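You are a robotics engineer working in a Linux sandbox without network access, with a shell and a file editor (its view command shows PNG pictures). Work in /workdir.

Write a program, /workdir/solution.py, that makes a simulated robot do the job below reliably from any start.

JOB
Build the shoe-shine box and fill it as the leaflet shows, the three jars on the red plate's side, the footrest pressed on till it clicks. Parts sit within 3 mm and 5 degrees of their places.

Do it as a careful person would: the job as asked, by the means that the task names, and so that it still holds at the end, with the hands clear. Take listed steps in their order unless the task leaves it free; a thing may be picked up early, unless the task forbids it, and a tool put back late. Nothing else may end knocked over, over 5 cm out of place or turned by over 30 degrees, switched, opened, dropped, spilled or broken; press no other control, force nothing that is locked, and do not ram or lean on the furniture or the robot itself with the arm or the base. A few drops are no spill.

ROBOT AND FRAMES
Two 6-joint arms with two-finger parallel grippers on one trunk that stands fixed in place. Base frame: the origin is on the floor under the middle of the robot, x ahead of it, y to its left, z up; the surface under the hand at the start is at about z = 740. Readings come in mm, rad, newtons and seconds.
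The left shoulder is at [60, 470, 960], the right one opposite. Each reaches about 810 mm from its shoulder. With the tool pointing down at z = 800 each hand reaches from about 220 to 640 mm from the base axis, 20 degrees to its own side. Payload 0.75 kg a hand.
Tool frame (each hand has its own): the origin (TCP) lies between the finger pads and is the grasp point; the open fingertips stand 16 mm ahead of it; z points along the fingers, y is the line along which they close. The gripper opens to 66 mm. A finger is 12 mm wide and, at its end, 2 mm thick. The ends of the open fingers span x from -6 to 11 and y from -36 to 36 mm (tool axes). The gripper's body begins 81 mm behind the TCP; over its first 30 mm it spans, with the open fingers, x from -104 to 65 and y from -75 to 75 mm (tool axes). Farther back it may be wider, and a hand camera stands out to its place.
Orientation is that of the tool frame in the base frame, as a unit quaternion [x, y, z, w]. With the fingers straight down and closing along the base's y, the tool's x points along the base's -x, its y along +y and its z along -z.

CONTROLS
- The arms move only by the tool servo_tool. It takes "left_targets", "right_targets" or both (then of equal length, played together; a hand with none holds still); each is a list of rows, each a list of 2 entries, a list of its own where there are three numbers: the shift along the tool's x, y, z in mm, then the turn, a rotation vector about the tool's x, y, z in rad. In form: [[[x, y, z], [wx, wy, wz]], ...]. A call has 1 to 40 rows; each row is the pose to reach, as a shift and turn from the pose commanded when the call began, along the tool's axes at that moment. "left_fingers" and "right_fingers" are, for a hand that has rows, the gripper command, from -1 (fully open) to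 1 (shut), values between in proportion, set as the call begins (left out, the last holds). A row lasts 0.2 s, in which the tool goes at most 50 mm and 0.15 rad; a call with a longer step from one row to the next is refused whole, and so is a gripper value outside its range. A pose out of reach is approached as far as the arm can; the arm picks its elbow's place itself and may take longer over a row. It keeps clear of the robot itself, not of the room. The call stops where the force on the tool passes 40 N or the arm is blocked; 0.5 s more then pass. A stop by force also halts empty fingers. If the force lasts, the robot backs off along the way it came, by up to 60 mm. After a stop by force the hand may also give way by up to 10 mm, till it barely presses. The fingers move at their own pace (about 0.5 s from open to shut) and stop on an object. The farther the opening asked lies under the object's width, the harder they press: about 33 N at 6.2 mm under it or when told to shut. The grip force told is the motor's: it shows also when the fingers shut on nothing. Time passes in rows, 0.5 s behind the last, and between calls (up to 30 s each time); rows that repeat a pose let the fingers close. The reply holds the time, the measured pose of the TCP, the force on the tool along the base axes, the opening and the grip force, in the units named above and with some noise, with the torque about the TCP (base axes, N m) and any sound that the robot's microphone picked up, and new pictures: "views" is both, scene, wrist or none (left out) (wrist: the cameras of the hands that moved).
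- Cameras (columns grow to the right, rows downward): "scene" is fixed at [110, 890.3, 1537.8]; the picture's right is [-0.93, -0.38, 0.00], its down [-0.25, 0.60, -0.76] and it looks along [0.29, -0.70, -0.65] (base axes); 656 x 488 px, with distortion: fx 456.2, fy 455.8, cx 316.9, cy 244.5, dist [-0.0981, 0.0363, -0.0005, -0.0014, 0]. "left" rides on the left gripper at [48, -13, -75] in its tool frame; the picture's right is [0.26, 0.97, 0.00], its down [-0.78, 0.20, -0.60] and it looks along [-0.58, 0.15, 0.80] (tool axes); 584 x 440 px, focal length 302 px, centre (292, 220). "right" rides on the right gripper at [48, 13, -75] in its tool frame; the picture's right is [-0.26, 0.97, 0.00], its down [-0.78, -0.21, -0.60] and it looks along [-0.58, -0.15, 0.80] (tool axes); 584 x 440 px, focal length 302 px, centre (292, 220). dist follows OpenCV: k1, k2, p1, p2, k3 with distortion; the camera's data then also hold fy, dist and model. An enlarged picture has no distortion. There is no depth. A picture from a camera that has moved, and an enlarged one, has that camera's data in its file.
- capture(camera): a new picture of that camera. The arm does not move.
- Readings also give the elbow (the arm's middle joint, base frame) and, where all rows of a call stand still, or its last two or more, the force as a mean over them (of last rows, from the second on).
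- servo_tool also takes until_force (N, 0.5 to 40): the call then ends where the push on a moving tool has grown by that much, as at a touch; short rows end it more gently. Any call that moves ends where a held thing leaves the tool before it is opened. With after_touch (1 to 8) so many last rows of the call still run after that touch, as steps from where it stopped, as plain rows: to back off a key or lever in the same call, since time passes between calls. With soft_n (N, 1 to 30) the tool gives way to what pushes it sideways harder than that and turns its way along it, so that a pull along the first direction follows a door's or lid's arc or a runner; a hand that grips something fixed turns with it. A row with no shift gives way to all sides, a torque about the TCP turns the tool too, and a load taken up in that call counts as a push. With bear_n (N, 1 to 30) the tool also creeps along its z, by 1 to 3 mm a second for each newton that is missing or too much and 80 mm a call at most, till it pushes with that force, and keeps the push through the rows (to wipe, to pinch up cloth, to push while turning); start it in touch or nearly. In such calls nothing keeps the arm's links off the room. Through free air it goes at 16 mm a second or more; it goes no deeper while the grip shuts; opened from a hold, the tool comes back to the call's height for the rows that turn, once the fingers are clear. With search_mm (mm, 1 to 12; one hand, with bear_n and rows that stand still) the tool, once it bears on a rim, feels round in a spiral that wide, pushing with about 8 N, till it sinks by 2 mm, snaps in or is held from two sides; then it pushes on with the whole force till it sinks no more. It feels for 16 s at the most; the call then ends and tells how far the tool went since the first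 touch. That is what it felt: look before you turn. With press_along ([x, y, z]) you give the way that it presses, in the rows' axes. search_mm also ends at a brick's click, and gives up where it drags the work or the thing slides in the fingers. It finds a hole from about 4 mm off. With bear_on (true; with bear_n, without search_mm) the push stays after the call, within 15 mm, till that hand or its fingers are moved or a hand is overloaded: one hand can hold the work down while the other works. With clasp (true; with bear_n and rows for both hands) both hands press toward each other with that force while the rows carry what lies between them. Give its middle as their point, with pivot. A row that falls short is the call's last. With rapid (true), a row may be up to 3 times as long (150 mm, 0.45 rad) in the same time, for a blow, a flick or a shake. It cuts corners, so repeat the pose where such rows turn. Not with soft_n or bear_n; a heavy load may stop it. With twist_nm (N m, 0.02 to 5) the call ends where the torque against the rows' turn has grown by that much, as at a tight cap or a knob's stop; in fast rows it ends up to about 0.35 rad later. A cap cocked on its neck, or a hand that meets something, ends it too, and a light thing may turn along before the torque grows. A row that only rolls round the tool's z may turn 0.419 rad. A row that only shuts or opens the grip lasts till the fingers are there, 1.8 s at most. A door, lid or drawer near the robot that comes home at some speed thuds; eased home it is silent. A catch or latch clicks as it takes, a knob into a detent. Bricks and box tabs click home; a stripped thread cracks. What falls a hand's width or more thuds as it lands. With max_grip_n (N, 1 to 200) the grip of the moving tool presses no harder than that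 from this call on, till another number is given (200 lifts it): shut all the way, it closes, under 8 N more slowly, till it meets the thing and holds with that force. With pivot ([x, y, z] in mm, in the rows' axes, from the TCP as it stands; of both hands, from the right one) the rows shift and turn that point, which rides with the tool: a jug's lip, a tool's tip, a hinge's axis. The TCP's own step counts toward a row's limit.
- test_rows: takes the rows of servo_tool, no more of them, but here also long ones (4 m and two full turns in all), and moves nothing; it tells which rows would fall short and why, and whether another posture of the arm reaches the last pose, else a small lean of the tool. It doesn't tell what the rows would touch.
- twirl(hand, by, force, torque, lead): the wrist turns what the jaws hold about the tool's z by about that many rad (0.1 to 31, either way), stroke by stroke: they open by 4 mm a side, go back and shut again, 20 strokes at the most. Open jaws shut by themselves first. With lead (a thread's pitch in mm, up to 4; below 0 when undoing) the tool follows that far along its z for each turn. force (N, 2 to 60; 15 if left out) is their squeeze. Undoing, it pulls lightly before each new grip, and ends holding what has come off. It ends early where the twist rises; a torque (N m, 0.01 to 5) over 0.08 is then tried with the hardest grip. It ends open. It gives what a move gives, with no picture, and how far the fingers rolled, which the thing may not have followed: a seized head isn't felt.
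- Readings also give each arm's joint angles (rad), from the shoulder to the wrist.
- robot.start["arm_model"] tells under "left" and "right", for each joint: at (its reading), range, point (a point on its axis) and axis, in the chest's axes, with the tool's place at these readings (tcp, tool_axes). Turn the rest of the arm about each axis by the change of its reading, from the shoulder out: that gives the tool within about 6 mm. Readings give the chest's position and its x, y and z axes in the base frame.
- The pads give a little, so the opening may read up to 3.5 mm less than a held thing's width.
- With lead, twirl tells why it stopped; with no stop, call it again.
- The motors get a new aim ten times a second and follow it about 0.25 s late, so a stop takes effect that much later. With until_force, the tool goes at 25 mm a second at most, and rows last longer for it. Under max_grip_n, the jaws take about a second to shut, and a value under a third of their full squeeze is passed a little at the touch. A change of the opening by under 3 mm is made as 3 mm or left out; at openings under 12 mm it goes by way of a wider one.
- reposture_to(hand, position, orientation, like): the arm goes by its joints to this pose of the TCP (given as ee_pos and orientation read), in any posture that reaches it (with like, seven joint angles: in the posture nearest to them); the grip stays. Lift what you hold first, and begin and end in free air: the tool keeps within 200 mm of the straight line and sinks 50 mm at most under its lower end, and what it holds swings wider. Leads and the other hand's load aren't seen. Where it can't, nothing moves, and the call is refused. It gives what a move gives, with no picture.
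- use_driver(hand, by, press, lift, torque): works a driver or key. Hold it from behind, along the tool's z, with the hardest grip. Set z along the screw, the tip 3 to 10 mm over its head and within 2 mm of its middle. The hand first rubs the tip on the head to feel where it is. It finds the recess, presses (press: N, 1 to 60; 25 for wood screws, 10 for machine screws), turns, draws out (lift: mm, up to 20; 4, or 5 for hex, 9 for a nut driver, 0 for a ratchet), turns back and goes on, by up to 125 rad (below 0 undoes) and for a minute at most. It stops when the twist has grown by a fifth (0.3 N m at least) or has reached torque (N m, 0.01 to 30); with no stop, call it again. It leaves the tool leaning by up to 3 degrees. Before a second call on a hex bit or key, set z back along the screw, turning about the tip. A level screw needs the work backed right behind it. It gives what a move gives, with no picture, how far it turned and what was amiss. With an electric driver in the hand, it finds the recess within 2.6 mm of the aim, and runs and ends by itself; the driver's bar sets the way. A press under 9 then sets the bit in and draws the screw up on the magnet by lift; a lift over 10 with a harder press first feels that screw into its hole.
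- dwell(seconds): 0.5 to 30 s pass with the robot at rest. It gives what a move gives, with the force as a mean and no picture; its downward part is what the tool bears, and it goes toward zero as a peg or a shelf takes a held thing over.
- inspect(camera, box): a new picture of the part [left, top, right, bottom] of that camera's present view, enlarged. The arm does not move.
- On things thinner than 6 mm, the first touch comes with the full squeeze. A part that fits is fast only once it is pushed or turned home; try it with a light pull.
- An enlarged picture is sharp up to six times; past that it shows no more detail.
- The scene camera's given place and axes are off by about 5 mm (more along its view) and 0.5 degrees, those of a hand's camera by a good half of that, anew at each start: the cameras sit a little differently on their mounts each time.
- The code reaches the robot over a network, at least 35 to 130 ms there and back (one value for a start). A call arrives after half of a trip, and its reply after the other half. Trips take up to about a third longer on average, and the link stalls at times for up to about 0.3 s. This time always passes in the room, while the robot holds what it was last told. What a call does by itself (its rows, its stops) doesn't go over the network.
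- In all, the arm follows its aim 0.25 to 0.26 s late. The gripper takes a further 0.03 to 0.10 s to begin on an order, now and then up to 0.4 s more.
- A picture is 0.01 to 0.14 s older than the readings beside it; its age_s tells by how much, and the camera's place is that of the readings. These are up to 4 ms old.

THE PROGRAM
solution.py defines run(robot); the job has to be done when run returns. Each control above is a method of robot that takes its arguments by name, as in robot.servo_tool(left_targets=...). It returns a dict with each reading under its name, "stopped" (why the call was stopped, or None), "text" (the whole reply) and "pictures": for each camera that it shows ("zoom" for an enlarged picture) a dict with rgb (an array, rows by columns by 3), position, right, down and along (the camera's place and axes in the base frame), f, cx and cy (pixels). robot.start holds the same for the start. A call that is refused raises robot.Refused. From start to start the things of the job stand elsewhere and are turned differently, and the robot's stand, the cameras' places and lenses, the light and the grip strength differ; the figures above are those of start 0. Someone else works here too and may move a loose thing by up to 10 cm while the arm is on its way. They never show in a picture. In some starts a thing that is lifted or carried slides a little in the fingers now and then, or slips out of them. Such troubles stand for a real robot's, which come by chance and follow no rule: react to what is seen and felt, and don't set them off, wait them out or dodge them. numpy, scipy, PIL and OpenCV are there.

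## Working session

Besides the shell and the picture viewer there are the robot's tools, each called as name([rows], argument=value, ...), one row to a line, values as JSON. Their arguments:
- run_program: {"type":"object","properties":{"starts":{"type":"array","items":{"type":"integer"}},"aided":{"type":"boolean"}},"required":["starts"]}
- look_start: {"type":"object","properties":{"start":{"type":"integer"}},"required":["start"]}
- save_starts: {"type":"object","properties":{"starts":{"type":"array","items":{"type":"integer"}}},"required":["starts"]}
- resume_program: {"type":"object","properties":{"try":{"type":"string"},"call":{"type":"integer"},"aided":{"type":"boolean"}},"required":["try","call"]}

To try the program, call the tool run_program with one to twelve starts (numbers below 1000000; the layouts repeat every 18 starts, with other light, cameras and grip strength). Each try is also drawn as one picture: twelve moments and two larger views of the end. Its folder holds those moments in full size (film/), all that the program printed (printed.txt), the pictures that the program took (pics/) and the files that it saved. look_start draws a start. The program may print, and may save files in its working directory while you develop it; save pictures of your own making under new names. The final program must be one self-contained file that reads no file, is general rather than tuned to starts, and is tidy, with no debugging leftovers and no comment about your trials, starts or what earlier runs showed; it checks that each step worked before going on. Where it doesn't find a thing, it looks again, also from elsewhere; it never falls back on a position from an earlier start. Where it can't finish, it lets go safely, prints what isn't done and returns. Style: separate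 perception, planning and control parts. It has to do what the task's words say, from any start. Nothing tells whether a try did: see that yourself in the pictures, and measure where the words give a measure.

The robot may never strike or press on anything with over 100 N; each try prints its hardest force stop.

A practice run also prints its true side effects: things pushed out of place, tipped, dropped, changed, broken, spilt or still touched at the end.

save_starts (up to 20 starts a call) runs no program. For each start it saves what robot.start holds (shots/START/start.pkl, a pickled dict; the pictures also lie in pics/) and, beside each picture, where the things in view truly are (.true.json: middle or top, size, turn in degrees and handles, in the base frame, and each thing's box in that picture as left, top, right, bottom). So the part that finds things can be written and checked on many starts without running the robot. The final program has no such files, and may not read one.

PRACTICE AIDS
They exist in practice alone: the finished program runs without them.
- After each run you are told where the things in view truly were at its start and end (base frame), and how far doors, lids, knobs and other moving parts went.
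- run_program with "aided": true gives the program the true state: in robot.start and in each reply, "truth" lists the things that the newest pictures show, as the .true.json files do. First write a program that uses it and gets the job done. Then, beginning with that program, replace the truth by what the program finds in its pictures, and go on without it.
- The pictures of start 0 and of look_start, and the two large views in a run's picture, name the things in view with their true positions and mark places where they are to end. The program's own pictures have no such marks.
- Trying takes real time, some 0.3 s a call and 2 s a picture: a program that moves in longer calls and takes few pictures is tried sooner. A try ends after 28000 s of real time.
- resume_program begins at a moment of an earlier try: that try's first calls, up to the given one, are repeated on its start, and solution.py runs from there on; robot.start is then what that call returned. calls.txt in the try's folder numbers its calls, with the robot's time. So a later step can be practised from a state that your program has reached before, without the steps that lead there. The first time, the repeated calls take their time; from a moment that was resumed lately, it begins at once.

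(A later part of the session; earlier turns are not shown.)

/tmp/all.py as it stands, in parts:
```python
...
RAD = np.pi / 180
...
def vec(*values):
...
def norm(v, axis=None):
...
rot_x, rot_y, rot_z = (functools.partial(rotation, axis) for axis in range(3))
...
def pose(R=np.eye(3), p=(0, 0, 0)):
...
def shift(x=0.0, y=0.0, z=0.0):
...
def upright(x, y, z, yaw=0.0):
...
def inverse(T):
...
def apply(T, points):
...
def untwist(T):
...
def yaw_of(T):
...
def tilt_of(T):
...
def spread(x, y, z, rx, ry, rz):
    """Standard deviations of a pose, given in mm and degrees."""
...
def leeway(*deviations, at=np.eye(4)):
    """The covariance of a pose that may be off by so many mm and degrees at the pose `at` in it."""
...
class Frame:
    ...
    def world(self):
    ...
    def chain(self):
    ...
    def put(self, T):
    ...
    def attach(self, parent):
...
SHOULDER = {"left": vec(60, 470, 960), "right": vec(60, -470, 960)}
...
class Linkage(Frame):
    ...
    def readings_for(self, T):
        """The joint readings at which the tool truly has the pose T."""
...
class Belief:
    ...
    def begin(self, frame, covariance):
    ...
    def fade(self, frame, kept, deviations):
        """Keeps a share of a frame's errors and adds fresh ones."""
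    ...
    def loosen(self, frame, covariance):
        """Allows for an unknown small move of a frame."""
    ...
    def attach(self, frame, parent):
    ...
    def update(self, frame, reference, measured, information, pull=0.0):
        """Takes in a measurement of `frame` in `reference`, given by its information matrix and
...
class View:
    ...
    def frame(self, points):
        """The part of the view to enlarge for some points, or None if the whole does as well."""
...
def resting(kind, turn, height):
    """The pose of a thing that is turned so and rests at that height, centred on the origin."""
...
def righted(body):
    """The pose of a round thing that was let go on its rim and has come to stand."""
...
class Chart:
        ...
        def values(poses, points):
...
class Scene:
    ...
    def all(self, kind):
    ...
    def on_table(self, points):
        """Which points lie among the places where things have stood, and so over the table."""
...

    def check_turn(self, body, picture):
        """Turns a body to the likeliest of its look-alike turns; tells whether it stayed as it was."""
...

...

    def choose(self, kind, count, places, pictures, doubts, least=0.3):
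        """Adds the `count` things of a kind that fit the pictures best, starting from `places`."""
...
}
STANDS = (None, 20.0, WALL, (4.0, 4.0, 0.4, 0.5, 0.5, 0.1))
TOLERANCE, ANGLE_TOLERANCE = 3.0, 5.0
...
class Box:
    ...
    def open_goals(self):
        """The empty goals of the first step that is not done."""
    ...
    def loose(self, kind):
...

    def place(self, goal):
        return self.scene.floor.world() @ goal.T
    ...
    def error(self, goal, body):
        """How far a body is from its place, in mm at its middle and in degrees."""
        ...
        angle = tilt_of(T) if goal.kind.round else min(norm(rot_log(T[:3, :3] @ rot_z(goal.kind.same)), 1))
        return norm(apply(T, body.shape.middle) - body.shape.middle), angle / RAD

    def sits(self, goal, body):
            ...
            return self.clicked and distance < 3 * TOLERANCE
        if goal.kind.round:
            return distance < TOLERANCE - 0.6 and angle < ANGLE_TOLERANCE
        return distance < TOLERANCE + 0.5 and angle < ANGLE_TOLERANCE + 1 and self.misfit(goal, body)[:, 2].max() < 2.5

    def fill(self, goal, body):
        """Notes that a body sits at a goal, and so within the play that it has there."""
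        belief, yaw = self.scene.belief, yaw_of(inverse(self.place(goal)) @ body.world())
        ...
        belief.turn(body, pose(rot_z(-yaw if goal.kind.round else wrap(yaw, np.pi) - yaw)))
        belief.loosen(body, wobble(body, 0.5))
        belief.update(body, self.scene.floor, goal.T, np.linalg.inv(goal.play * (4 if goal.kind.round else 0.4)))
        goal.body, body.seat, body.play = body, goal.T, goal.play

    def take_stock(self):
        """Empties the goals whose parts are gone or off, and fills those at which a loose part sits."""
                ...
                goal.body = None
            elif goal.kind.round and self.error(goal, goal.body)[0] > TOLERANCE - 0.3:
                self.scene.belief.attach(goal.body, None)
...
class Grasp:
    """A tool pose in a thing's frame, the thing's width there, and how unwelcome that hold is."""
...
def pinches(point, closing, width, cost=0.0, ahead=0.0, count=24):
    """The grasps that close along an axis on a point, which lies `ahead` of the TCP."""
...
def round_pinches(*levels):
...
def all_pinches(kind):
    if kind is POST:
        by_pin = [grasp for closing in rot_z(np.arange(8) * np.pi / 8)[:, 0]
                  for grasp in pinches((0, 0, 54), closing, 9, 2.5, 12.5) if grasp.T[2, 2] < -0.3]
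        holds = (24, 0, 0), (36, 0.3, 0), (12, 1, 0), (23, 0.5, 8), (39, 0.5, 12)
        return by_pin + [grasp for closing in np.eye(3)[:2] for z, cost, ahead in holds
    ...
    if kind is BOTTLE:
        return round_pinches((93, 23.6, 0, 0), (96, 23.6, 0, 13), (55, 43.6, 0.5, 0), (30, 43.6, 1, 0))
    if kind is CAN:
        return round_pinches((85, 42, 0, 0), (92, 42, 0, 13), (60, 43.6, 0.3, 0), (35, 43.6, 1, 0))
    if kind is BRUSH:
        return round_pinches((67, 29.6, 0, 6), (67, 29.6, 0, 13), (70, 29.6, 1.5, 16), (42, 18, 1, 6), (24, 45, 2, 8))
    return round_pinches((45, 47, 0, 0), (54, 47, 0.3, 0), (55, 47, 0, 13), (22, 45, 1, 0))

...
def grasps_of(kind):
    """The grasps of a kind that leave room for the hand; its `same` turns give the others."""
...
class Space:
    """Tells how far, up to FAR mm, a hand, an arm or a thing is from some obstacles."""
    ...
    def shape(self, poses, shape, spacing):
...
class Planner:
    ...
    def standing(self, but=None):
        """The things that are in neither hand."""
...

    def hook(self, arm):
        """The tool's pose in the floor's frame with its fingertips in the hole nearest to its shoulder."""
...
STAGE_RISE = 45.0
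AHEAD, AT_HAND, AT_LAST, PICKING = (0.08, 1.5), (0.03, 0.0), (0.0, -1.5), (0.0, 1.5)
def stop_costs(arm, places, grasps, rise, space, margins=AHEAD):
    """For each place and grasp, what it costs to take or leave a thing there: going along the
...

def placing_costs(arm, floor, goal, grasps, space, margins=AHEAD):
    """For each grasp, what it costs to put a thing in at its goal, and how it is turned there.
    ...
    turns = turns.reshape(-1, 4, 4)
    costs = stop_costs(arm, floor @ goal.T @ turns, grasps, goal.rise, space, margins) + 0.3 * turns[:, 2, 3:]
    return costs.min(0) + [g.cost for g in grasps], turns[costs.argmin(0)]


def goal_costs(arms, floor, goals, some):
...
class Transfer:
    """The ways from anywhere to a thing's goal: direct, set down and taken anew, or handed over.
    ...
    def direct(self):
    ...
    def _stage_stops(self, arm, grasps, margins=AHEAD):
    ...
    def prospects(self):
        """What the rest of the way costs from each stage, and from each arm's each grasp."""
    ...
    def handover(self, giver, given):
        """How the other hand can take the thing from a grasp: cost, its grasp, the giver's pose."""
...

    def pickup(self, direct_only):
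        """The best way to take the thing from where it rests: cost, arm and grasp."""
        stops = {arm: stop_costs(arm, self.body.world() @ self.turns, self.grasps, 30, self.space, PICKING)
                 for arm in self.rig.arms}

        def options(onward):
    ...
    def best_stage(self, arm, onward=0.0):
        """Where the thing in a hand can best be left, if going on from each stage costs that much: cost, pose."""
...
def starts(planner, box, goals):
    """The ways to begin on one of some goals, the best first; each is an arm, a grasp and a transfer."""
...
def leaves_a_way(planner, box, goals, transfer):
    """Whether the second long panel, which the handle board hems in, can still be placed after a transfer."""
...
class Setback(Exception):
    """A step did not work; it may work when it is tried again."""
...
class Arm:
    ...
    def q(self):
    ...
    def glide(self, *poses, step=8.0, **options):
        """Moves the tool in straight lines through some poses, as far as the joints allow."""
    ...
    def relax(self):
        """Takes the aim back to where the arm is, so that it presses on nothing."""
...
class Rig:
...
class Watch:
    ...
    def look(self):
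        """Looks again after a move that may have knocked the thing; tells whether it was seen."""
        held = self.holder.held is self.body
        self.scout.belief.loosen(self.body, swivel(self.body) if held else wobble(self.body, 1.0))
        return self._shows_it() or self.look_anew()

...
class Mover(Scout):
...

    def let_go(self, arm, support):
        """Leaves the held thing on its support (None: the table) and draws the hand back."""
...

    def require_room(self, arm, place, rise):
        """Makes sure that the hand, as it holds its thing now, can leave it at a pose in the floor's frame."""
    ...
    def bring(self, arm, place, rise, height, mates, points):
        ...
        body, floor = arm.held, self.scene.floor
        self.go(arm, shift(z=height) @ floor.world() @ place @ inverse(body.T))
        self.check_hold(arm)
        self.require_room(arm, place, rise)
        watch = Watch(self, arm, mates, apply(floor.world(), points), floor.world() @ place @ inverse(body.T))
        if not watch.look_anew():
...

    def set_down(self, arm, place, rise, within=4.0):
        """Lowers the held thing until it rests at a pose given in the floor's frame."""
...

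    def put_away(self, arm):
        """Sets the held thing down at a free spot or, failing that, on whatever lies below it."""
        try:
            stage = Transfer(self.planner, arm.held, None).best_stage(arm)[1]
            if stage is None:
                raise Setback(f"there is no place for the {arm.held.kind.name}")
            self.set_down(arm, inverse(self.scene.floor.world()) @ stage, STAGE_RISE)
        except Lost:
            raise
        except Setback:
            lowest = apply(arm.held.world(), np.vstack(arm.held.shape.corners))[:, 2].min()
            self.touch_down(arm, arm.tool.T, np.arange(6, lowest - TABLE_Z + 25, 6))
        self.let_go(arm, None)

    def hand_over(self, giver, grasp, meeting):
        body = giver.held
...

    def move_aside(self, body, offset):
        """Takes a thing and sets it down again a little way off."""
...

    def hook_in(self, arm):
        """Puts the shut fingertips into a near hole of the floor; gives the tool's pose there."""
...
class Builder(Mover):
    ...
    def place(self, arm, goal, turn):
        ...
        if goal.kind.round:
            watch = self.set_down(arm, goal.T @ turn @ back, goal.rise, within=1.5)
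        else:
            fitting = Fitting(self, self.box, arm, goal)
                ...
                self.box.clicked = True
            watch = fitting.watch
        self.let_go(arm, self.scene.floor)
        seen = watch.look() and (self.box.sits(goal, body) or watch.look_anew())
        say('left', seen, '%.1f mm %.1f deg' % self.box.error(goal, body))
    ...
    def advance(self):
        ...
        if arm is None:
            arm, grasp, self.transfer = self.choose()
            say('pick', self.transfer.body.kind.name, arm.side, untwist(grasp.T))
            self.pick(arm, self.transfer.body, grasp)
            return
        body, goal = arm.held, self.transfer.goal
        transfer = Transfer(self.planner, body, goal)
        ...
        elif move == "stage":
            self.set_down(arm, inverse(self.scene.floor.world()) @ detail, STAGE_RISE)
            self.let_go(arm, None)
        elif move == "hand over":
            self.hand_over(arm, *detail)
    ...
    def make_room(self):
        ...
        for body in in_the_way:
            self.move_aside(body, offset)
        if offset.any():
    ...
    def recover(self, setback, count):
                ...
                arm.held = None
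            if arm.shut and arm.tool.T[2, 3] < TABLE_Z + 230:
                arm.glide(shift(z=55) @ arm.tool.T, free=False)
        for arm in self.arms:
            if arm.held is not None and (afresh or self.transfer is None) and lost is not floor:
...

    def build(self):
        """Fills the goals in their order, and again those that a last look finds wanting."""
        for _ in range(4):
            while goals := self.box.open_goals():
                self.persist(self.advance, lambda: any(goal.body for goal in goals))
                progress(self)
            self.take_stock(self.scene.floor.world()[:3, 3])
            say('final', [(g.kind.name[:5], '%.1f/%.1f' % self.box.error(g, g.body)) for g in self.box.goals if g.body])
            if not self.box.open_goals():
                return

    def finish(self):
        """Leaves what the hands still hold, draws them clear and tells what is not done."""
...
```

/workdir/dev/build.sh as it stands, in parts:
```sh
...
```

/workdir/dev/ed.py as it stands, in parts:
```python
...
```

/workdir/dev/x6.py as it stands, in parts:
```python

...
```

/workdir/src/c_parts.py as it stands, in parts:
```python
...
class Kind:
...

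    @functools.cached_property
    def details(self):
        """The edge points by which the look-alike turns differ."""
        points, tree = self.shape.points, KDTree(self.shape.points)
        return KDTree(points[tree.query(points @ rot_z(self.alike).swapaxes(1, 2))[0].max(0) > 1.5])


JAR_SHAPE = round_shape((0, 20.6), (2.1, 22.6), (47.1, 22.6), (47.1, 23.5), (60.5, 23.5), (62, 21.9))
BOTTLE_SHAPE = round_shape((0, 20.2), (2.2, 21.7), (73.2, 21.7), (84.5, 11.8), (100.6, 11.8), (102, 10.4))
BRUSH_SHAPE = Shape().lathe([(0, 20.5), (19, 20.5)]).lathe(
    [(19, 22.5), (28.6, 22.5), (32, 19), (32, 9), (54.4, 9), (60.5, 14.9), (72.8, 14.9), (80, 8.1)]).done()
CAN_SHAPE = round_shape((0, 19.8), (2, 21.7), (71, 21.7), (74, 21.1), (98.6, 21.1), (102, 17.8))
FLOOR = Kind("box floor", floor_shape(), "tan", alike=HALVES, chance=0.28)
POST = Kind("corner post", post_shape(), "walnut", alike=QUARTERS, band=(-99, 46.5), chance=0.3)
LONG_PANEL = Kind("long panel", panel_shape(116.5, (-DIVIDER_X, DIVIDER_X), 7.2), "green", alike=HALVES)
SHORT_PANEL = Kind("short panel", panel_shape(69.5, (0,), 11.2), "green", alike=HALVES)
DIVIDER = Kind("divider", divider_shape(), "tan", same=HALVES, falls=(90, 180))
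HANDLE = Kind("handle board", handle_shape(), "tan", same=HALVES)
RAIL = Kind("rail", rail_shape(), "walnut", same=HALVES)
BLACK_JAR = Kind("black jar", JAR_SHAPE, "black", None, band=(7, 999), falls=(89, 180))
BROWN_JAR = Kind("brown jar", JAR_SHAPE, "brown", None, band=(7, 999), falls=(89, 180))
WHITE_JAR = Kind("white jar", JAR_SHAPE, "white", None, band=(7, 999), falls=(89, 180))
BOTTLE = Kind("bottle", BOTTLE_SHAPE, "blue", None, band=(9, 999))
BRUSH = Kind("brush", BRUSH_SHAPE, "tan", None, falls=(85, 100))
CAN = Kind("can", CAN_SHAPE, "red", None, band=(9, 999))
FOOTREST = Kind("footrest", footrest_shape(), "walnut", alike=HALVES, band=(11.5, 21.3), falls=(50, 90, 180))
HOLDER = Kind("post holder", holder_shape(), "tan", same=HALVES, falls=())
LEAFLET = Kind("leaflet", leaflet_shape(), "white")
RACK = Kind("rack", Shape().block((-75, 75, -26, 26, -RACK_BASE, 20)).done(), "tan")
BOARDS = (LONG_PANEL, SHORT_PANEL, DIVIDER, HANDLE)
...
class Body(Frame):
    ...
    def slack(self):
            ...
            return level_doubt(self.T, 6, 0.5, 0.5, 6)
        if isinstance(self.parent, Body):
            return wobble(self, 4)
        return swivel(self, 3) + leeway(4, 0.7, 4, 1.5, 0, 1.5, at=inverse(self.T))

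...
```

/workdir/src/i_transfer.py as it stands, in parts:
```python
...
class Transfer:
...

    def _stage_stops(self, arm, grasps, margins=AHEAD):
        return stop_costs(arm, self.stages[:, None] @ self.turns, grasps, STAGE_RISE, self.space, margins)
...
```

```bash
cd /workdir; python3 - <<'E'
exec(open('/workdir/dev/ed.py').read())
# --- grasps
sub('g_','''        by_pin = [grasp for closing in rot_z(np.arange(8) * np.pi / 8)[:, 0]
                  for grasp in pinches((0, 0, 54), closing, 9, 2.5, 12.5) if grasp.T[2, 2] < -0.3]
''','''        by_pin = [grasp for k, closing in enumerate(rot_z(np.arange(16) * np.pi / 16)[:, 0])
                  for grasp in pinches((0, 0, 54), closing, 9, 2.5, 12.5, 48)
                  if grasp.T[2, 2] < -0.3 and (grasp.T[2, 0] > 0.7 or (k % 2 == 0 and grasp.T[2, 0] > -0.3))]
''')
sub('g_','''    return round_pinches((45, 47, 0, 0)''','''    return round_pinches((45, 47, 0, 0)''')
sub('g_','round_pinches((85, 42, 0, 0), (92, 42, 0, 13)','round_pinches((85, 42, 0, 0), (91, 42, 0, 13)')
sub('g_','round_pinches((93, 23.6, 0, 0), (96, 23.6, 0, 13)','round_pinches((93, 23.6, 0, 0), (94, 23.6, 0, 13)')
sub('g_','''        return norm(apply(T, body.shape.middle) - body.shape.middle), angle / RAD
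''','''        off = apply(T, body.shape.middle) - body.shape.middle
        return norm(off * (1, 1, 0.4 if goal.kind.round else 1)), angle / RAD
''')
sub('g_','''            return distance < TOLERANCE - 0.6 and angle < ANGLE_TOLERANCE
''','''            return distance < TOLERANCE - 0.9 and angle < ANGLE_TOLERANCE
''')
sub('g_','''        belief.loosen(body, wobble(body, 0.5))
        belief.update(body, self.scene.floor, goal.T, np.linalg.inv(goal.play * (4 if goal.kind.round else 0.4)))
''','''        if goal.kind.round:
            self.scene.stand(body)
        else:
            belief.loosen(body, wobble(body, 0.5))
            belief.update(body, self.scene.floor, goal.T, np.linalg.inv(0.4 * goal.play))
''')
sub('g_','self.error(goal, goal.body)[0] > TOLERANCE - 0.3:','self.error(goal, goal.body)[0] > TOLERANCE - 0.4 + 1.5 * self.clicked:')
sub('g_','STANDS = (None, 20.0, WALL, (4.0, 4.0, 0.4, 0.5, 0.5, 0.1))','STANDS = (None, 20.0, WALL, (4.0, 4.0, 0.2, 0.15, 0.15, 0.1))')
sub('f_','''    def check_turn(self''','''    def stand(self, body):
        """Takes in that a round thing has come to stand upright on the box's floor."""
        body.put(righted(body))
        body.T = upright(*body.T[:2, 3], 0, yaw_of(body.T))
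        self.belief.fade(body, vec(1, 1, 0, 0, 0, 1), spread(0.5, 0.5, 0.15, 0.1, 0.1, 0))

    def check_turn(self''')
sub('c_','''        if isinstance(self.parent, Body):
            return wobble(self, 4)
''','''        if isinstance(self.parent, Body):
            return leeway(3, 3, 0.2, 0.15, 0.15, 0) if self.kind.round else wobble(self, 4)
''')
# --- watch: only a held thing, or a fitted one, is loosened
sub('k_','''        held = self.holder.held is self.body
        self.scout.belief.loosen(self.body, swivel(self.body) if held else wobble(self.body, 1.0))
''','''        if self.holder.held is self.body:
            self.scout.belief.loosen(self.body, swivel(self.body))
        elif not self.body.kind.round:
            self.scout.belief.loosen(self.body, wobble(self.body, 1.0))
''')
cut('k_','    def let_go(','    def require_room','''    def let_go(self, arm, support, pressing=True):
        """Leaves the held thing on its support (None: the table) and draws the hand back."""
        if pressing:
            arm.relax()
        body, arm.held = arm.held, None
        self.belief.attach(body, support)
        if body.kind.round and support is not None:
            self.scene.stand(body)
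        else:
            body.put(righted(body) if body.kind.round and tilt_of(body.world()) < 0.3 else body.world())
            self.belief.loosen(body, leeway(0.7, 0.7, 0.5, 1, 1, 1))
        self.withdraw(arm, arm.gap + 14)

    def lift_clear(self, arm):
        """Raises a low hand straight up, as far as there is room above it."""
        apart = [b for b in self.planner.standing() if Space([b], ()).arm(arm, arm.q[None])[0] > 3]
        poses = shift(z=np.arange(5, 60, 5)) @ arm.tool.T
        free = np.logical_and.accumulate(Space(apart, ()).arm(arm, arm.tool.readings_for(poses)) > 2)
        if arm.tool.T[2, 3] < TABLE_Z + 230 and free.any():
            arm.glide(poses[free][-1], free=False)

''')
cut('k_','    def set_down(','    def put_away','''    def tool_over(self, arm, place, height):
        """The tool's pose that holds its thing so high over a pose in the floor's frame."""
        return shift(z=height) @ self.scene.floor.world() @ place @ inverse(arm.held.T)

    def lower_over(self, arm, place, rise):
        """Brings the held thing down to just over a pose in the floor's frame; gives a watch on it."""
        watch = self.bring(arm, place, rise, rise + 12, [self.scene.floor], apply(place, [arm.held.shape.middle]))
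        watch.look_anew()
        arm.glide(self.tool_over(arm, place, rise + 6), self.tool_over(arm, place, 7), step=5, free=False)
        watch.look()
        if (arm.tool.T - self.tool_over(arm, place, 0))[2, 3] > 16:
            raise Setback(f"the {arm.held.kind.name} does not go down")
        return watch

    def set_down(self, arm, place, rise):
        """Leaves the held thing at about a pose, given in the base frame."""
        place = inverse(self.scene.floor.world()) @ place
        self.lower_over(arm, place, rise)
        arm.glide(self.tool_over(arm, place, 4), step=3, free=False)
        self.touch_down(arm, self.tool_over(arm, place, 0), (2, 5, 8, 11))
        self.let_go(arm, None)

    def stand_in(self, arm, place, rise):
        """Aims a round thing at its place from a hair above it and lets it go; gives a watch on it."""
        watch, foot = self.lower_over(arm, place, rise), place[:3, 3]
        for k in range(10):
            arm.glide(self.tool_over(arm, place, 1.5), step=3)
            off = apply(inverse(self.scene.floor.world()), arm.held.world()[:3, 3]) - foot
            if norm(off[:2]) < 0.55 + 0.06 * k and off[2] < 2.8:
                break
        say('stand', k, off, 'tilt %.1f' % (tilt_of(arm.held.world()) / RAD))
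        self.let_go(arm, self.scene.floor, pressing=False)
        return watch

''')
sub('k_','''        self.go(arm, shift(z=height) @ floor.world() @ place @ inverse(body.T))
''','''        self.go(arm, self.tool_over(arm, place, height))
''')
sub('k_','''apply(floor.world(), points), floor.world() @ place @ inverse(body.T))''','''apply(floor.world(), points), self.tool_over(arm, place, 0))''')
cut('k_','    def put_away(','    def hand_over','''    def put_away(self, arm):
        """Sets the held thing down at a free spot or, failing that, on whatever lies below it."""
        try:
            stage = Transfer(self.planner, arm.held, None).best_stage(arm)[1]
            if stage is None:
                raise Setback(f"there is no place for the {arm.held.kind.name}")
            self.set_down(arm, stage, STAGE_RISE)
        except Lost:
            raise
        except Setback:
            lowest = apply(arm.held.world(), np.vstack(arm.held.shape.corners))[:, 2].min()
            self.touch_down(arm, arm.tool.T, np.arange(6, lowest - TABLE_Z + 25, 6))
            self.let_go(arm, None)

''')
cut('k_','    def move_aside(','    def hook_in','''    def move_aside(self, body, places):
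        """Takes a thing and sets it down at one of some places, the first ones being better."""
        cost, arm, grasp, place = side_move(self.planner, body, places)
        if cost == np.inf:
            raise Setback(f"the {body.kind.name} cannot be moved aside")
        self.pick(arm, body, grasp)
        self.set_down(arm, place, 20)

''')
sub('m_','''            watch = self.set_down(arm, goal.T @ turn @ back, goal.rise, within=1.5)
''','''            watch = self.stand_in(arm, goal.T @ turn @ back, goal.rise)
''')
sub('m_','''            watch = fitting.watch
        self.let_go(arm, self.scene.floor)
''','''            watch = fitting.watch
            self.let_go(arm, self.scene.floor)
''')
sub('m_','''            self.set_down(arm, inverse(self.scene.floor.world()) @ detail, STAGE_RISE)
            self.let_go(arm, None)
''','''            self.set_down(arm, detail, STAGE_RISE)
''')
sub('m_','self.move_aside(body, offset)','self.move_aside(body, shift(*offset) @ body.world()[None])')
sub('m_','''            if arm.shut and arm.tool.T[2, 3] < TABLE_Z + 230:
                arm.glide(shift(z=55) @ arm.tool.T, free=False)
''','''            if arm.shut:
                self.lift_clear(arm)
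''')
cut('m_','    def choose(','    def place(','''    def begin(self):
        """Picks a thing up for the best transfer that leaves a way for the step's rest, or clears the way to one."""
        goals, self.transfer = self.box.open_goals(), None
        options = starts(self.planner, self.box, goals)
        first = next(options, None)
        if first is None:
            blocker = hindrance(self.planner, self.box, goals)
            if blocker is None:
                raise Setback(f"there is no way to take the {goals[0].kind.name}")
            say('NOTE aside', blocker.kind.name)
            self.move_aside(blocker, self.planner.free_places(blocker))
            return
        sound = (start for start in itertools.chain([first], options) if leaves_a_way(self.planner, self.box, goals, start[2]))
        arm, grasp, self.transfer = next(sound, first)
        say('pick', self.transfer.body.kind.name, arm.side, untwist(grasp.T))
        self.pick(arm, self.transfer.body, grasp)

''')
sub('m_','''            arm, grasp, self.transfer = self.choose()
            say('pick', self.transfer.body.kind.name, arm.side, untwist(grasp.T))
            self.pick(arm, self.transfer.body, grasp)
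            return
''','''            self.begin()
            return
''')
cut('m_','    def build(','    def finish(','''    def build(self):
        """Fills the goals in their order, with a look at the whole before the last one and after it."""
        checks = 0
        while goals := self.box.open_goals():
            self.persist(self.advance, lambda: any(goal.body for goal in goals))
            progress(self)
            if all(goal.body for goal in self.box.goals[:-1]) and checks < 6:
                checks += 1
                self.persist(lambda: self.take_stock(self.scene.floor.world()[:3, 3]))
                say('final', [(g.kind.name[:5], '%.1f/%.1f' % self.box.error(g, g.body)) for g in self.box.goals if g.body])

''')
# --- transfer
sub('i_','''    costs = stop_costs(arm, floor @ goal.T @ turns, grasps, goal.rise, space, margins) + 0.3 * turns[:, 2, 3:]
''','''    costs = stop_costs(arm, floor @ goal.T @ turns, grasps, goal.rise, space, margins) + 0.3 * turns[:, 2, 3:]
    if space.shape(shift(z=goal.rise + vec(8, 20)) @ floor @ goal.T, goal.kind.shape, 5).min() < 0:
        costs += np.inf
''')
sub('i_','''    def pickup(self, direct_only):
        """The best way to take the thing from where it rests: cost, arm and grasp."""
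        stops = {arm: stop_costs(arm, self.body.world() @ self.turns, self.grasps, 30, self.space, PICKING)
                 for arm in self.rig.arms}
''','''    def pickup(self, direct_only, without=()):
        """The best way to take the thing from where it rests, if some others were gone: cost, arm and grasp."""
        space = Space([body for body in self.others if body not in without])
        stops = {arm: picking_costs(arm, self.body, self.grasps, space) for arm in self.rig.arms}
''')
sub('i_','''def placing_costs(''','''def picking_costs(arm, body, grasps, space):
    """For each of a thing's like turns and each grasp, what it costs to lift it from where it rests."""
    covered = space.shape(shift(z=vec(48, 60)) @ body.world(), body.shape, 5).min() < -1.5
    return stop_costs(arm, body.world() @ pose(rot_z(body.kind.same)), grasps, 30, space, PICKING) + (np.inf if covered else 0)


def placing_costs(''')
s=open(_f('i_')).read()+'''

def side_move(planner, body, places):
    """The best way to set a thing down at one of some places: cost, arm, grasp and place."""
    grasps, turns, space = grasps_of(body.kind), pose(rot_z(body.kind.same)), Space(planner.standing(body))
    best = np.inf, None, None, None
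    for arm in planner.rig.arms:
        picking = picking_costs(arm, body, grasps, space) + [grasp.cost for grasp in grasps]
        for rank, place in enumerate(places if np.isfinite(picking).any() else ()):
            leaving = stop_costs(arm, place @ turns, grasps, 30, space)
            costs = picking + (leaving.min(0) if body.kind.round else leaving) + 0.1 * rank
            turn, k = np.unravel_index(costs.argmin(), costs.shape)
            if costs.min() < best[0]:
                back = turns[leaving[:, k].argmin()] @ inverse(turns[turn]) if body.kind.round else np.eye(4)
                best = costs.min(), arm, Grasp(turns[turn] @ grasps[k].T, grasps[k].width), place @ back
    return best


def hindrance(planner, box, goals):
    """A loose thing that can be moved and is one of the fewest that keep a thing of the step from being taken."""
    transfers = [Transfer(planner, body, goal) for goal in goals for body in box.loose(goal.kind)]
    for count, transfer in itertools.product((1, 2, 3), transfers):
        near = sorted((b for b in transfer.others if b.kind in NEEDED and b.seat is None),
                      key=lambda b: norm(b.world()[:3, 3] - transfer.body.world()[:3, 3] + (70, 0, 0)))
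        for some in itertools.combinations(near[:5], count):
            if transfer.pickup(False, some)[0] < np.inf:
                for body in some:
                    if side_move(planner, body, planner.free_places(body))[0] < np.inf:
                        return body
    return None
'''
open(_f('i_'),'w').write(s)
sub('h_','''    def hook(self, arm):''','''    def free_places(self, body):
        """Some poses on the table with room all round where a thing can wait, those nearest to a shoulder first."""
        grid = np.mgrid[280:640:15, -570:571:15].reshape(2, -1).T
        reach = np.min([norm(grid - shoulder[:2], 1) for shoulder in SHOULDER.values()], axis=0)
        poses = shift(*grid[reach.argsort()].T) @ resting(body.kind, body.world()[:3, :3], TABLE_Z)
        poses = poses[self.scene.on_table(apply(poses, body.shape.spots)).all(1)]
        poses = poses[norm(poses[:, :2, 3] - body.world()[:2, 3], 1) > 80]
        room = Space(self.standing(body) + self.scene.rack, ()).shape(poses, body.shape, 10)
        chosen = []
        for T in poses[np.argsort(-room.round(), kind="stable")[:(room > 14).sum()]]:
            if len(chosen) < 12 and all(norm(T[:3, 3] - other[:3, 3]) > 40 for other in chosen):
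                chosen.append(T)
        return chosen

    def hook(self, arm):''')
E
cat dev/dryall.sh; cat dev/mock.py | head -70; python3 - <<'E'
exec(open('/workdir/dev/off.py').read())
print(len(grasps_of(POST)))
E
```

```text
#!/bin/bash
cd /workdir; echo "$@" | tr ' ' '\n' | xargs -P2 -I{} sh -c 'dev/dry.sh {} > /tmp/out_{} 2>&1'; for l in "$@"; do python3 dev/sum.py /tmp/mock_$l/say.txt; done


# ---- dev only: a kinematic stand-in for the robot; seeing always succeeds
class Mock:
    class Refused(Exception): pass
    def __init__(s): s.start = {'t': 0}; s.t = 0; s.M = None
    def bind(s, M):
        s.M = M; s.q = {a.side: a.q.copy() for a in M.arms}; s.gap = {a.side: a.gap for a in M.arms}
        s.C = {a.side: None if a.command is None else a.command.copy() for a in M.arms}
    def reply(s):
        r = dict(t=s.t, stopped=None, pictures={}, text='')
        for k in SIDES:
            T = tool_pose(k, s.q[k]); r.update({k + '_ee_pos': T[:3, 3], k + '_orientation': Rotation.from_matrix(T[:3, :3]).as_quat(), k + '_joint angles': np.insert(s.q[k], 2, 0), k + '_finger_gap': s.gap[k], k + '_ft_force': [0, 0, 0]})
        return r
    def reposture_to(s, hand, position, orientation, like): s.C[hand] = pose(Rotation.from_quat(orientation).as_matrix(), position); return s.reply()
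    def servo_tool(s, **kw):
        for a in s.M.arms:
            rows = kw.get(a.side + '_targets')
            if not rows: continue
            assert len(rows) <= 40; s.t += .5 + .2 * len(rows); last = np.eye(4)
            for r in rows:
                T = twist(np.ravel(r)); d = untwist(inverse(last) @ T); last = T
                assert norm(d[:3]) <= 50 and norm(d[3:]) <= .15, d
                aim = joints_for(a.side, s.C[a.side] @ T); s.q[a.side] = np.clip(s.q[a.side], aim - a.lag(aim, np.ones(6)), aim - a.lag(aim, -np.ones(6)))
                h = a.held
                if h is not None:
                    F = s.M.scene.floor.world(); W = a.tool.true_pose(s.q[a.side]) @ h.T; L = inverse(F) @ W; low = apply(W, np.vstack(h.shape.corners))[:, 2].min()
                    low -= F[2, 3] - (0 if (np.abs(L[:2, 3]) < (145, 98)).all() else 20)
                    if getattr(s.M, 'transfer', None):
                        L = inverse(s.M.transfer.goal.T) @ L
                        if norm(L[:2, 3]) < 8 and not h.kind.round: low = L[2, 3]
                    if low < 2 and h.kind is FOOTREST and norm(L[:2, 3]) < 8: s.M.rig.clicks += 1
                    if low < 0: s.q[a.side] = a.tool.readings_for(shift(z=-low) @ a.tool.true_pose(s.q[a.side]))
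            s.C[a.side] = s.C[a.side] @ last
            f = kw.get(a.side + '_fingers')
            if f is not None:
                line = apply(a.tool.T, [(x, y, z) for y in np.arange(-33, 33.1, .5) for z in (0, 7, 14) for x in (-4, 3, 9)]); w = 0
                for b in s.M.scene.things:
                    ins = b.shape.distance(apply(inverse(b.world()), line)).reshape(-1, 9).min(1) < 0
                    if ins.any(): w = max(w, np.ptp(np.flatnonzero(ins)) * .5 - 1)
                s.gap[a.side] = max((1 - f) * 33, min(w, s.gap[a.side]))
        return s.reply()
    def dwell(s, **kw): return s.reply()
    def capture(s, camera, box=None):
        p = dict(rgb=np.full((440, 584, 3), 128, np.uint8), f=FOCAL, cx=292, cy=220); return dict(pictures={camera: p, 'zoom': p})
    inspect = capture
class _Seen: support, count, strain = .8, 100, 1.
Scene.check_turn = lambda *a: True
def _mock_see(self, body, picture, slack=None, starts=(), least=0.):
    e = Edges(picture, body, self.things, body)
    if len(e) < 10: return None
    self.belief.update(body, picture.camera, inverse(picture.camera.world()) @ body.world(), e.promise()); return _Seen
Scene.see = _mock_see
def _plate(self):
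    if (self.scene.floor.world()[0, 1] < 0) != (sys.argv[1:] == ['12']): self.belief.turn(self.scene.floor, pose(rot_z(np.pi)))
Scout.find_plate = _plate
Builder.take_stock = lambda *a, **k: None
def _norecover(self, e, n): raise RuntimeError(str(e))
Builder.recover = _norecover
_undump = undump
def undump(name):
    o = _undump(name); MOCK.bind(o[0] if isinstance(o, tuple) else o); return o
cv2.imwrite = lambda *a: None
if __name__ == '__main__':
    MOCK = Mock(); os.makedirs('/tmp/mock%d' % os.getpid()); os.chdir('/tmp/mock%d' % os.getpid()); run(MOCK); print(open('say.txt').read()); os.system('rm -rf /tmp/mock_%s; mv /tmp/mock%d /tmp/mock_%s' % (''.join(sys.argv[1:]), os.getpid(), ''.join(sys.argv[1:])))
736
```

```bash
cd /workdir; python3 - <<'E'
exec(open('/workdir/dev/ed.py').read())
sub('i_','''    if space.shape(shift(z=goal.rise + vec(8, 20)) @ floor @ goal.T, goal.kind.shape, 5).min() < 0:
        costs += np.inf
''','''    costs += cover_cost(goal.kind, floor @ goal.T, space)
''')
cut('i_','def picking_costs(','def placing_costs','''def cover_cost(kind, place, space):
    """Nothing, or no end of cost if something stands in the way straight over a thing's place."""
    return np.inf if space.shape(shift(z=vec(52, 64)) @ place, kind.shape, 5).min() < -1.5 else 0.0


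def picking_costs(arm, body, grasps, space):
    """For each of a thing's like turns and each grasp, what it costs to lift it from where it rests."""
    places = body.world() @ pose(rot_z(body.kind.same))
    return stop_costs(arm, places, grasps, 30, space, PICKING) + cover_cost(body.kind, body.world(), space)


''')
E
cat dev/dry.sh; timeout 570 dev/dryall.sh 11 14 4 3; tail -3 /tmp/out_11
```

```text
#!/bin/bash
# dry.sh [args]: runs solution.py against the kinematic mock
cd /workdir; cat solution.py dev/mock.py > /tmp/dry$$.py; OMP_NUM_THREADS=1 OPENBLAS_NUM_THREADS=1 python3 /tmp/dry$$.py "$@"; mv /tmp/dry$$.py /tmp/dry.py
mock_11  cp:R. cp:R+S cp:L. cp:R. <123 there is no way to take corner post> 46s [123]
mock_14  move [-12.5 21.65] 0 cp:R. cp:R. cp:R+S cp:L. cp:R+S cp:L. lp:L. lp:L+S lp:L+S lp:L. sp:L. sp:L+S sp:R. d:L. d:L. hb:L. r:R. r:L. bj:R. wj:R. <705 there is no way to take brown jar> 154s [705]
mock_4  move [-21.65 12.5 ] 1 cp:R. cp:R. cp:R. cp:R+S cp:L. lp:L. <251 there is no way to take long panel> 98s [251]
mock_3  cp:R. cp:R. cp:R+S cp:L. cp:R+S cp:L. lp:L. lp:L+S lp:L. sp:L. sp:L. d:L. d:L. hb:L. r:L. r:L. bj:R. bj:R+S bj:L. wj:R. b:R+S b:L. b:R+S b:L. c:R. f:R <833 footrest does not sit right> 173s [801]
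[123] SETBACK there is no way to take the corner post
[123] CHECKPOINT CRASH RuntimeError('there is no way to take the corner post') t=184
```

```bash
cd /workdir; tail -12 /tmp/mock_3/say.txt | cut -c1-160; dev/build.sh dev/rec.py dev/x5.py dev/x6.py; timeout 570 dev/dryall.sh 11 14 4 3; tail -3 /tmp/out_11
```

```text
[797] set down [-0.02 -0.01 -0.48] low -0.5 tilt 7.0
[801] left True 0.3 mm 0.1 deg
[801] CHECKPOINT can[-0.  -0.  -0.2  0.  -0.  -0. ] cpu 173 t=1077
[801] pick footrest right [ 1.71  0.   17.12 -0.   -2.36 -0.  ]
[813] place
[823]    hover 0 [-0.1 -0.1  0.  -0.1 -0.1  0. ] aside [0. 0. 0. 0.] lean [-0. -0. -0. -0.]
[824]    at [-0.1 -0.2  2.5 -0.1 -0.2  2.5]
[825] footrest [-0.1 -0.2  2.5 -0.1 -0.2  2.5] [0. 0. 0.] hand [-10.9   0.   13.3  -0.  135.    0. ]
[826] push 10 [0. 0. 0.] [43.26 37.49]
[833] left True 34.6 mm 6.3 deg
[833] SETBACK the footrest does not sit right
[833] CHECKPOINT CRASH RuntimeError('the footrest does not sit right') t=1120
mock_11  cp:R. cp:R+S cp:L. cp:R. cp:R+S cp:L. lp:L. lp:L+S lp:L. sp:L. sp:L. d:L. d:L. hb:L. r:L. r:L. bj:R. bj:R+S bj:L. wj:R. b:R+S b:L. b:R+S b:L. c:R. f:R+S f:L. 181s [840]
mock_14  move [-12.5 21.65] 0 cp:R. cp:R. cp:R+S cp:L. cp:R+S cp:L. lp:L. lp:L+S lp:L+S lp:L. sp:L. sp:L+S sp:R. d:L. d:L. hb:L. r:R. r:L. bj:R. wj:R. <693 NOTE aside can> bj:R. b:R+S b:L. b:R+S b:L. c:R. f:R <898 footrest does not sit right> 233s [866]
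mock_4  move [-21.65 12.5 ] 1 cp:R. cp:R. cp:R. cp:R+S cp:L. lp:L. <249 NOTE aside short panel> <274 there is no way to take long panel> 106s [249]
mock_3  cp:R. cp:R. cp:R+S cp:L. cp:R+S cp:L. lp:L. lp:L+S lp:L. sp:L. sp:L. d:L. d:L. hb:L. r:L. r:L. bj:R. bj:R+S bj:L. wj:R. b:R+S b:L. b:R+S b:L. c:R. f:R <804 footrest does not sit right> 187s [772]
[840] CHECKPOINT footrest[-1.9 -4.2 -0.1 -1.1  1.1 -0. ] cpu 181 t=1219
[840] final [('corne', '0.0/0.0'), ('corne', '0.0/0.0'), ('corne', '0.0/0.0'), ('corne', '0.0/0.0'), ('long ', '0.0/0.0'), ('long ', '0.0/0.0'), ('short', '0.0/0.0'), ('short', '0.0/0.0'), ('divid', '0.0/0.0'), ('divid', '0.0/0.0'), ('handl', '0.3/0.0'), ('rail', '0.0/0.0'), ('rail', '0.0/0.0'), ('brown', '0.1/0.0'), ('black', '0.1/0.0'), ('white', '0.1/0.0'), ('brush', '0.1/0.0'), ('bottl', '0.1/0.0'), ('can', '0.1/0.0'), ('footr', '4.3/1.5')]
```

```bash
cd /workdir; cat dev/why.py; grep -n "pick\|CHECK\|stage" /tmp/mock_4/say.txt | tail -8 | cut -c1-120; ls /tmp/mock_4
```

```text
exec(open('/workdir/dev/off.py').read())
M=undump(sorted(glob.glob(sys.argv[1]+'/ck*'))[-1]); goals=[g for g in M.box.goals if g.body is None]; kind=goals[0].kind
print('floor',M.scene.floor.world()[:3,3],yaw_of(M.scene.floor.world())/RAD)
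for b in M.box.loose(kind):
  for g in [g for g in goals if g.kind is kind]:
    t0=time.time(); t=Transfer(M.planner,b,g); st={a:stop_costs(a,b.world()@t.turns,t.grasps,30,t.space,PICKING).min(0) for a in M.arms}
    print(kind.name,b.world()[:3,3].round(1),'tilt %.0f yaw %.0f'%(tilt_of(b.world())/RAD,yaw_of(b.world())/RAD),'goal',(M.scene.floor.world()@g.T)[:2,3].round(),'direct',np.array([v.min() for v in t.direct.values()]),'pick',np.array([v.min() for v in st.values()]),'stages',len(t.stages),'onward',np.array([v.min() for v in t.prospects[1].values()]),'both',np.array([(st[a]+t.prospects[1][a]).min() for a in st]),'%.1fs'%(time.time()-t0))
29:[155] CHECKPOINT corner post[ 0.  0.  0. -0.  0. -0.] cpu 79 t=203
30:[155] pick corner post right [ 0.    0.   24.   -2.08 -2.08 -0.27]
31:[166] stage
32:[180] pick corner post left [ 0.    0.   24.   -0.   -2.88 -0.  ]
40:[212] CHECKPOINT corner post[ 0.  0. -0.  0.  0. -0.] cpu 89 t=292
41:[212] pick long panel left [-92.     0.    33.     0.     3.01   0.  ]
56:[249] CHECKPOINT long panel[-0.3  0.   0.3  0.  -0.   0. ] cpu 106 t=338
59:[274] CHECKPOINT CRASH RuntimeError('there is no way to take the long panel') t=374
ck0092.pkl
ck0123.pkl
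ck0155.pkl
ck0212.pkl
ck0249.pkl
ck0274.pkl
log.jsonl
say.txt
```

```bash
cd /workdir; mkdir -p /tmp/w; rm -f /tmp/w/*; cp /tmp/mock_4/ck0249.pkl /tmp/w; python3 dev/why.py /tmp/w; rm /tmp/w/*;  cp /tmp/mock_4/ck0212.pkl /tmp/w; python3 dev/why.py /tmp/w; python3 - <<'E'
exec(open('/workdir/dev/off.py').read())
M=undump('/tmp/mock_4/ck0249.pkl')
for b in M.scene.things:
    if b.kind in BOARDS: print(b.kind.name,b.world()[:3,3],yaw_of(b.world())/RAD)
b=M.box.loose(LONG_PANEL)[0]; g=M.box.open_goals()[0]; t=Transfer(M.planner,b,g); a=M.arms[0]
c=picking_costs(a,b,t.grasps,t.space)[0]
for k in np.flatnonzero(np.isfinite(c)): print(t.grasps[k].T[:3,3],t.grasps[k].T[:3,2],t.grasps[k].T[:3,1],c[k],t.prospects[1][a][k],t.handover(a,t.grasps[k])[0])
print([(T[:3,3].round(),round(yaw_of(T)/RAD)) for T in t.stages])
E
```

```text
floor [467.09   0.01 759.97] -79.78571936412746
long panel [527.8 397.3 745.6] tilt 0 yaw -10 goal [544.  14.] direct [1.75  inf] pick [0.12  inf] stages 4 onward [1.75 6.9 ] both [inf inf] 3.1s
floor [467.08   0.01 759.96] -79.78696707817798
long panel [520.3 357.9 745.8] tilt 0 yaw -10 goal [390. -14.] direct [0.26 0.16] pick [ 0. inf] stages 4 onward [0.26 0.16] both [5.06  inf] 2.9s
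long panel [520.3 357.9 745.8] tilt 0 yaw -10 goal [544.  14.] direct [1.75  inf] pick [ 0. inf] stages 4 onward [1.75 6.91] both [inf inf] 2.3s
long panel [527.8 397.3 745.6] tilt 0 yaw -10 goal [390. -14.] direct [0.26 0.16] pick [0.12  inf] stages 4 onward [0.26 0.16] both [8.84  inf] 2.3s
long panel [527.8 397.3 745.6] tilt 0 yaw -10 goal [544.  14.] direct [1.75  inf] pick [0.12  inf] stages 4 onward [1.75 6.91] both [inf inf] 2.3s
long panel [390.3  -13.55 760.44] -79.78426453931466
long panel [527.83 397.34 745.55] -10.392322268717857
short panel [513.17 318.02 745.62] -10.420155866307478
short panel [505.8  279.1  745.69] -10.347436746428976
handle board [534.76 436.72 746.09] -10.364520197148707
divider [491.4  200.21 745.76] -10.419823306030255
divider [498.52 239.65 745.86] -10.397666450956956
[-106.    0.   33.] [ 0.26  0.   -0.97] [0. 1. 0.] 1.1733807737170667 inf inf
[-106.    0.   33.] [ 0.13  0.   -0.99] [0. 1. 0.] 0.1216276304883742 inf inf
[(array([458.,   0., 760.]), 90), (array([470.,   0., 760.]), 120), (array([458.,   0., 760.]), -90), (array([470.,   0., 760.]), -60)]
```

```bash
cd /workdir; python3 - <<'E'
exec(open('/workdir/dev/off.py').read())
M=undump('/tmp/mock_4/ck0249.pkl')
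b=M.box.loose(LONG_PANEL)[0]; g=M.box.open_goals()[0]; t=Transfer(M.planner,b,g); a=M.arms[0]
c=picking_costs(a,b,t.grasps,t.space)[0]; ks=np.flatnonzero(np.isfinite(c))
st={x:t._stage_stops(x,t.grasps).min(1) for x in M.arms}
print('stop for pick grasps',st[a][:,ks],'staged',t.prospects[0])
d=lambda k:'%d/%.2f%s'%(t.grasps[k].T[0,3],t.grasps[k].T[0,2],'+' if t.grasps[k].T[1,1]>.5 else '-' if t.grasps[k].T[1,1]<-.5 else 'v')
print('direct',[d(k) for k in np.flatnonzero(np.isfinite(t.direct[a]))])
for s in range(4):
    for x in M.arms: print(s,x.side,sorted({int(t.grasps[k].T[0,3]) for k in np.flatnonzero(np.isfinite(st[x][s]))}),np.isfinite(st[x][s]).sum())
print([d(k) for k in np.flatnonzero(np.isfinite(st[a][2]))])
E
```

```text
stop for pick grasps [[ inf  inf]
 [ inf  inf]
 [0.09 0.04]
 [1.59 0.35]] staged [6.24 6.44  inf  inf]
direct ['22/-0.50+', '22/-0.50-', '58/-0.26+', '58/-0.26-', '58/-0.50+', '58/-0.50-', '58/-0.71+', '58/-0.71-', '75/-0.26+', '75/-0.26-', '75/-0.50+', '75/-0.50-', '75/-0.71-', '92/-0.13+', '92/-0.13-', '92/-0.26+']
0 left [-22, 0, 22, 58, 75, 92, 106] 61
0 right [-106, -92, -75, -58, -22, 0, 22] 52
1 left [-58, -22, 0, 22, 58, 75, 92, 106] 37
1 right [] 0
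2 left [-106, -92, -75, -58, -22, 0, 22] 61
2 right [-22, 0, 22, 58, 75, 92, 106] 52
3 left [-106, -92, -75, -58, -22, 0, 22, 58] 37
3 right [] 0
['0/0.71-', '0/0.50+', '0/0.50-', '0/0.26+', '0/0.26-', '-22/0.71-', '-22/0.50+', '-22/0.50-', '-22/0.26+', '-22/0.26-', '22/0.50+', '22/0.50-', '-58/0.00+', '-58/0.00-', '-58/0.71+', '-58/0.50+', '-58/0.50-', '-58/0.26+', '-58/0.26-', '-75/0.00+', '-75/0.00-', '-75/0.71+', '-75/0.71-', '-75/0.50+', '-75/0.50-', '-75/0.26+', '-75/0.26-', '-92/0.00+', '-92/0.00-', '-92/-0.13+', '-92/-0.13-', '-92/-0.26+', '-92/-0.26-', '-92/0.71+', '-92/0.61+', '-92/0.61-', '-92/0.50+', '-92/0.50-', '-92/0.38+', '-92/0.38-', '-92/0.26+', '-92/0.26-', '-92/0.13+', '-92/0.13-', '-106/0.00+', '-106/0.00-', '-106/-0.13+', '-106/-0.13-', '-106/-0.26+', '-106/-0.26-', '-106/0.71+', '-106/0.61+', '-106/0.61-', '-106/0.50+', '-106/0.50-', '-106/0.38+', '-106/0.38-', '-106/0.26+', '-106/0.26-', '-106/0.13+', '-106/0.13-']
```

```bash
cd /workdir; python3 - <<'E'
exec(open('/workdir/dev/ed.py').read())
cut('i_','    @functools.cached_property\n    def stages','    def _stage_stops','''    @functools.cached_property
    def stages(self):
        """Poses on the table or the box's floor, between the arms or by the nearer one, where the thing can be left."""
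        kind, floor = self.body.kind, self.scene.floor
        attitudes = [rot_z(yaw) for yaw in np.arange(0, 2 * np.pi / len(kind.same) - 1e-6, np.pi / 6)]
        if tilt_of(self.body.world()) > 0.8 and kind is POST:
            attitudes += [rot_z(yaw) @ rot_y(np.pi / 2) @ rot_z(side) for yaw in np.arange(8) * np.pi / 4 for side in QUARTERS]
        x, y = np.mgrid[290:520:12, -160:161 + 380 * (kind in BOARDS):16].reshape(2, -1)
        between, shoulder = np.abs(y) < 161, SHOULDER["left"]
        reach = np.hypot(x - shoulder[0], np.where(between, np.abs(y), -y) + shoulder[1])
        on_floor = Space([b for b in self.others if b is not floor], ())
        on_table = Space(self.others + self.scene.rack, ())
        stages = []
        for attitude in attitudes:
            poses = shift(x, y) @ resting(kind, attitude, TABLE_Z)
            corners = apply(poses, list(itertools.product(*zip(kind.shape.low, kind.shape.high))))
            local = apply(inverse(floor.world()), corners)[..., :2]
            over = between & ((np.abs(local) < (140, 68)).all((1, 2)) | (np.abs(local.mean(1)) < (80, 35)).all(1))
            beside = ~over & self.scene.on_table(corners).all(1)
            poses[over, 2, 3] += floor.world()[2, 3] - TABLE_Z
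            room = np.zeros(len(poses))
            for some, space in ((over, on_floor), (beside, on_table)):
                room[some] = np.minimum(*(space.shape(shift(z=z) @ poses[some], kind.shape, 8) for z in (0, 35)))
            for some in np.array([over, beside & between, beside & ~between]) & (room > 7):
                if some.any():
                    stages.append(poses[some][(reach - 4 * room)[some].argmin()])
        return np.reshape(stages, (-1, 4, 4))

''')
sub('i_','''if b.kind in NEEDED and b.seat is None),''','''if b.kind in NEEDED and b.seat is None and b.T[2, 3] < 900),''')
sub('i_',''' and b.seat is None and b.T[2, 3] < 900),''',''' and b.seat is None),''')
E
python3 dev/why.py /tmp/w; cp /tmp/mock_4/ck0249.pkl /tmp/w;  python3 dev/why.py /tmp/w
```

```text
floor [467.08   0.01 759.96] -79.78696707817798
long panel [520.3 357.9 745.8] tilt 0 yaw -10 goal [390. -14.] direct [0.26 0.16] pick [ 0. inf] stages 16 onward [0.26 0.16] both [5.06  inf] 4.4s
long panel [520.3 357.9 745.8] tilt 0 yaw -10 goal [544.  14.] direct [1.75  inf] pick [ 0. inf] stages 16 onward [1.75 6.91] both [9.32  inf] 3.7s
long panel [527.8 397.3 745.6] tilt 0 yaw -10 goal [390. -14.] direct [0.26 0.16] pick [0.12  inf] stages 16 onward [0.26 0.16] both [8.2 inf] 3.8s
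long panel [527.8 397.3 745.6] tilt 0 yaw -10 goal [544.  14.] direct [1.75  inf] pick [0.12  inf] stages 16 onward [1.75 6.91] both [9.94  inf] 3.8s
floor [467.09   0.01 759.97] -79.78571936412746
long panel [527.8 397.3 745.6] tilt 0 yaw -10 goal [544.  14.] direct [1.75  inf] pick [0.12  inf] stages 12 onward [1.75 6.9 ] both [9.94  inf] 4.3s
```

```bash
cd /workdir; dev/build.sh dev/rec.py dev/x5.py dev/x6.py; cp solution.py /tmp/sol_mock.py; sed -i 's#cat solution.py dev/mock.py#cat ${SOL:-solution.py} dev/mock.py#' dev/dry.sh; (SOL=/tmp/sol_mock.py nohup sh -c 'for l in 4 1 2 5 6 7 8 9 13 15 16 17; do nice -n 19 dev/dry.sh $l > /tmp/out_$l 2>&1; done' > /dev/null 2>&1 &)
```

```text
(no output)
```

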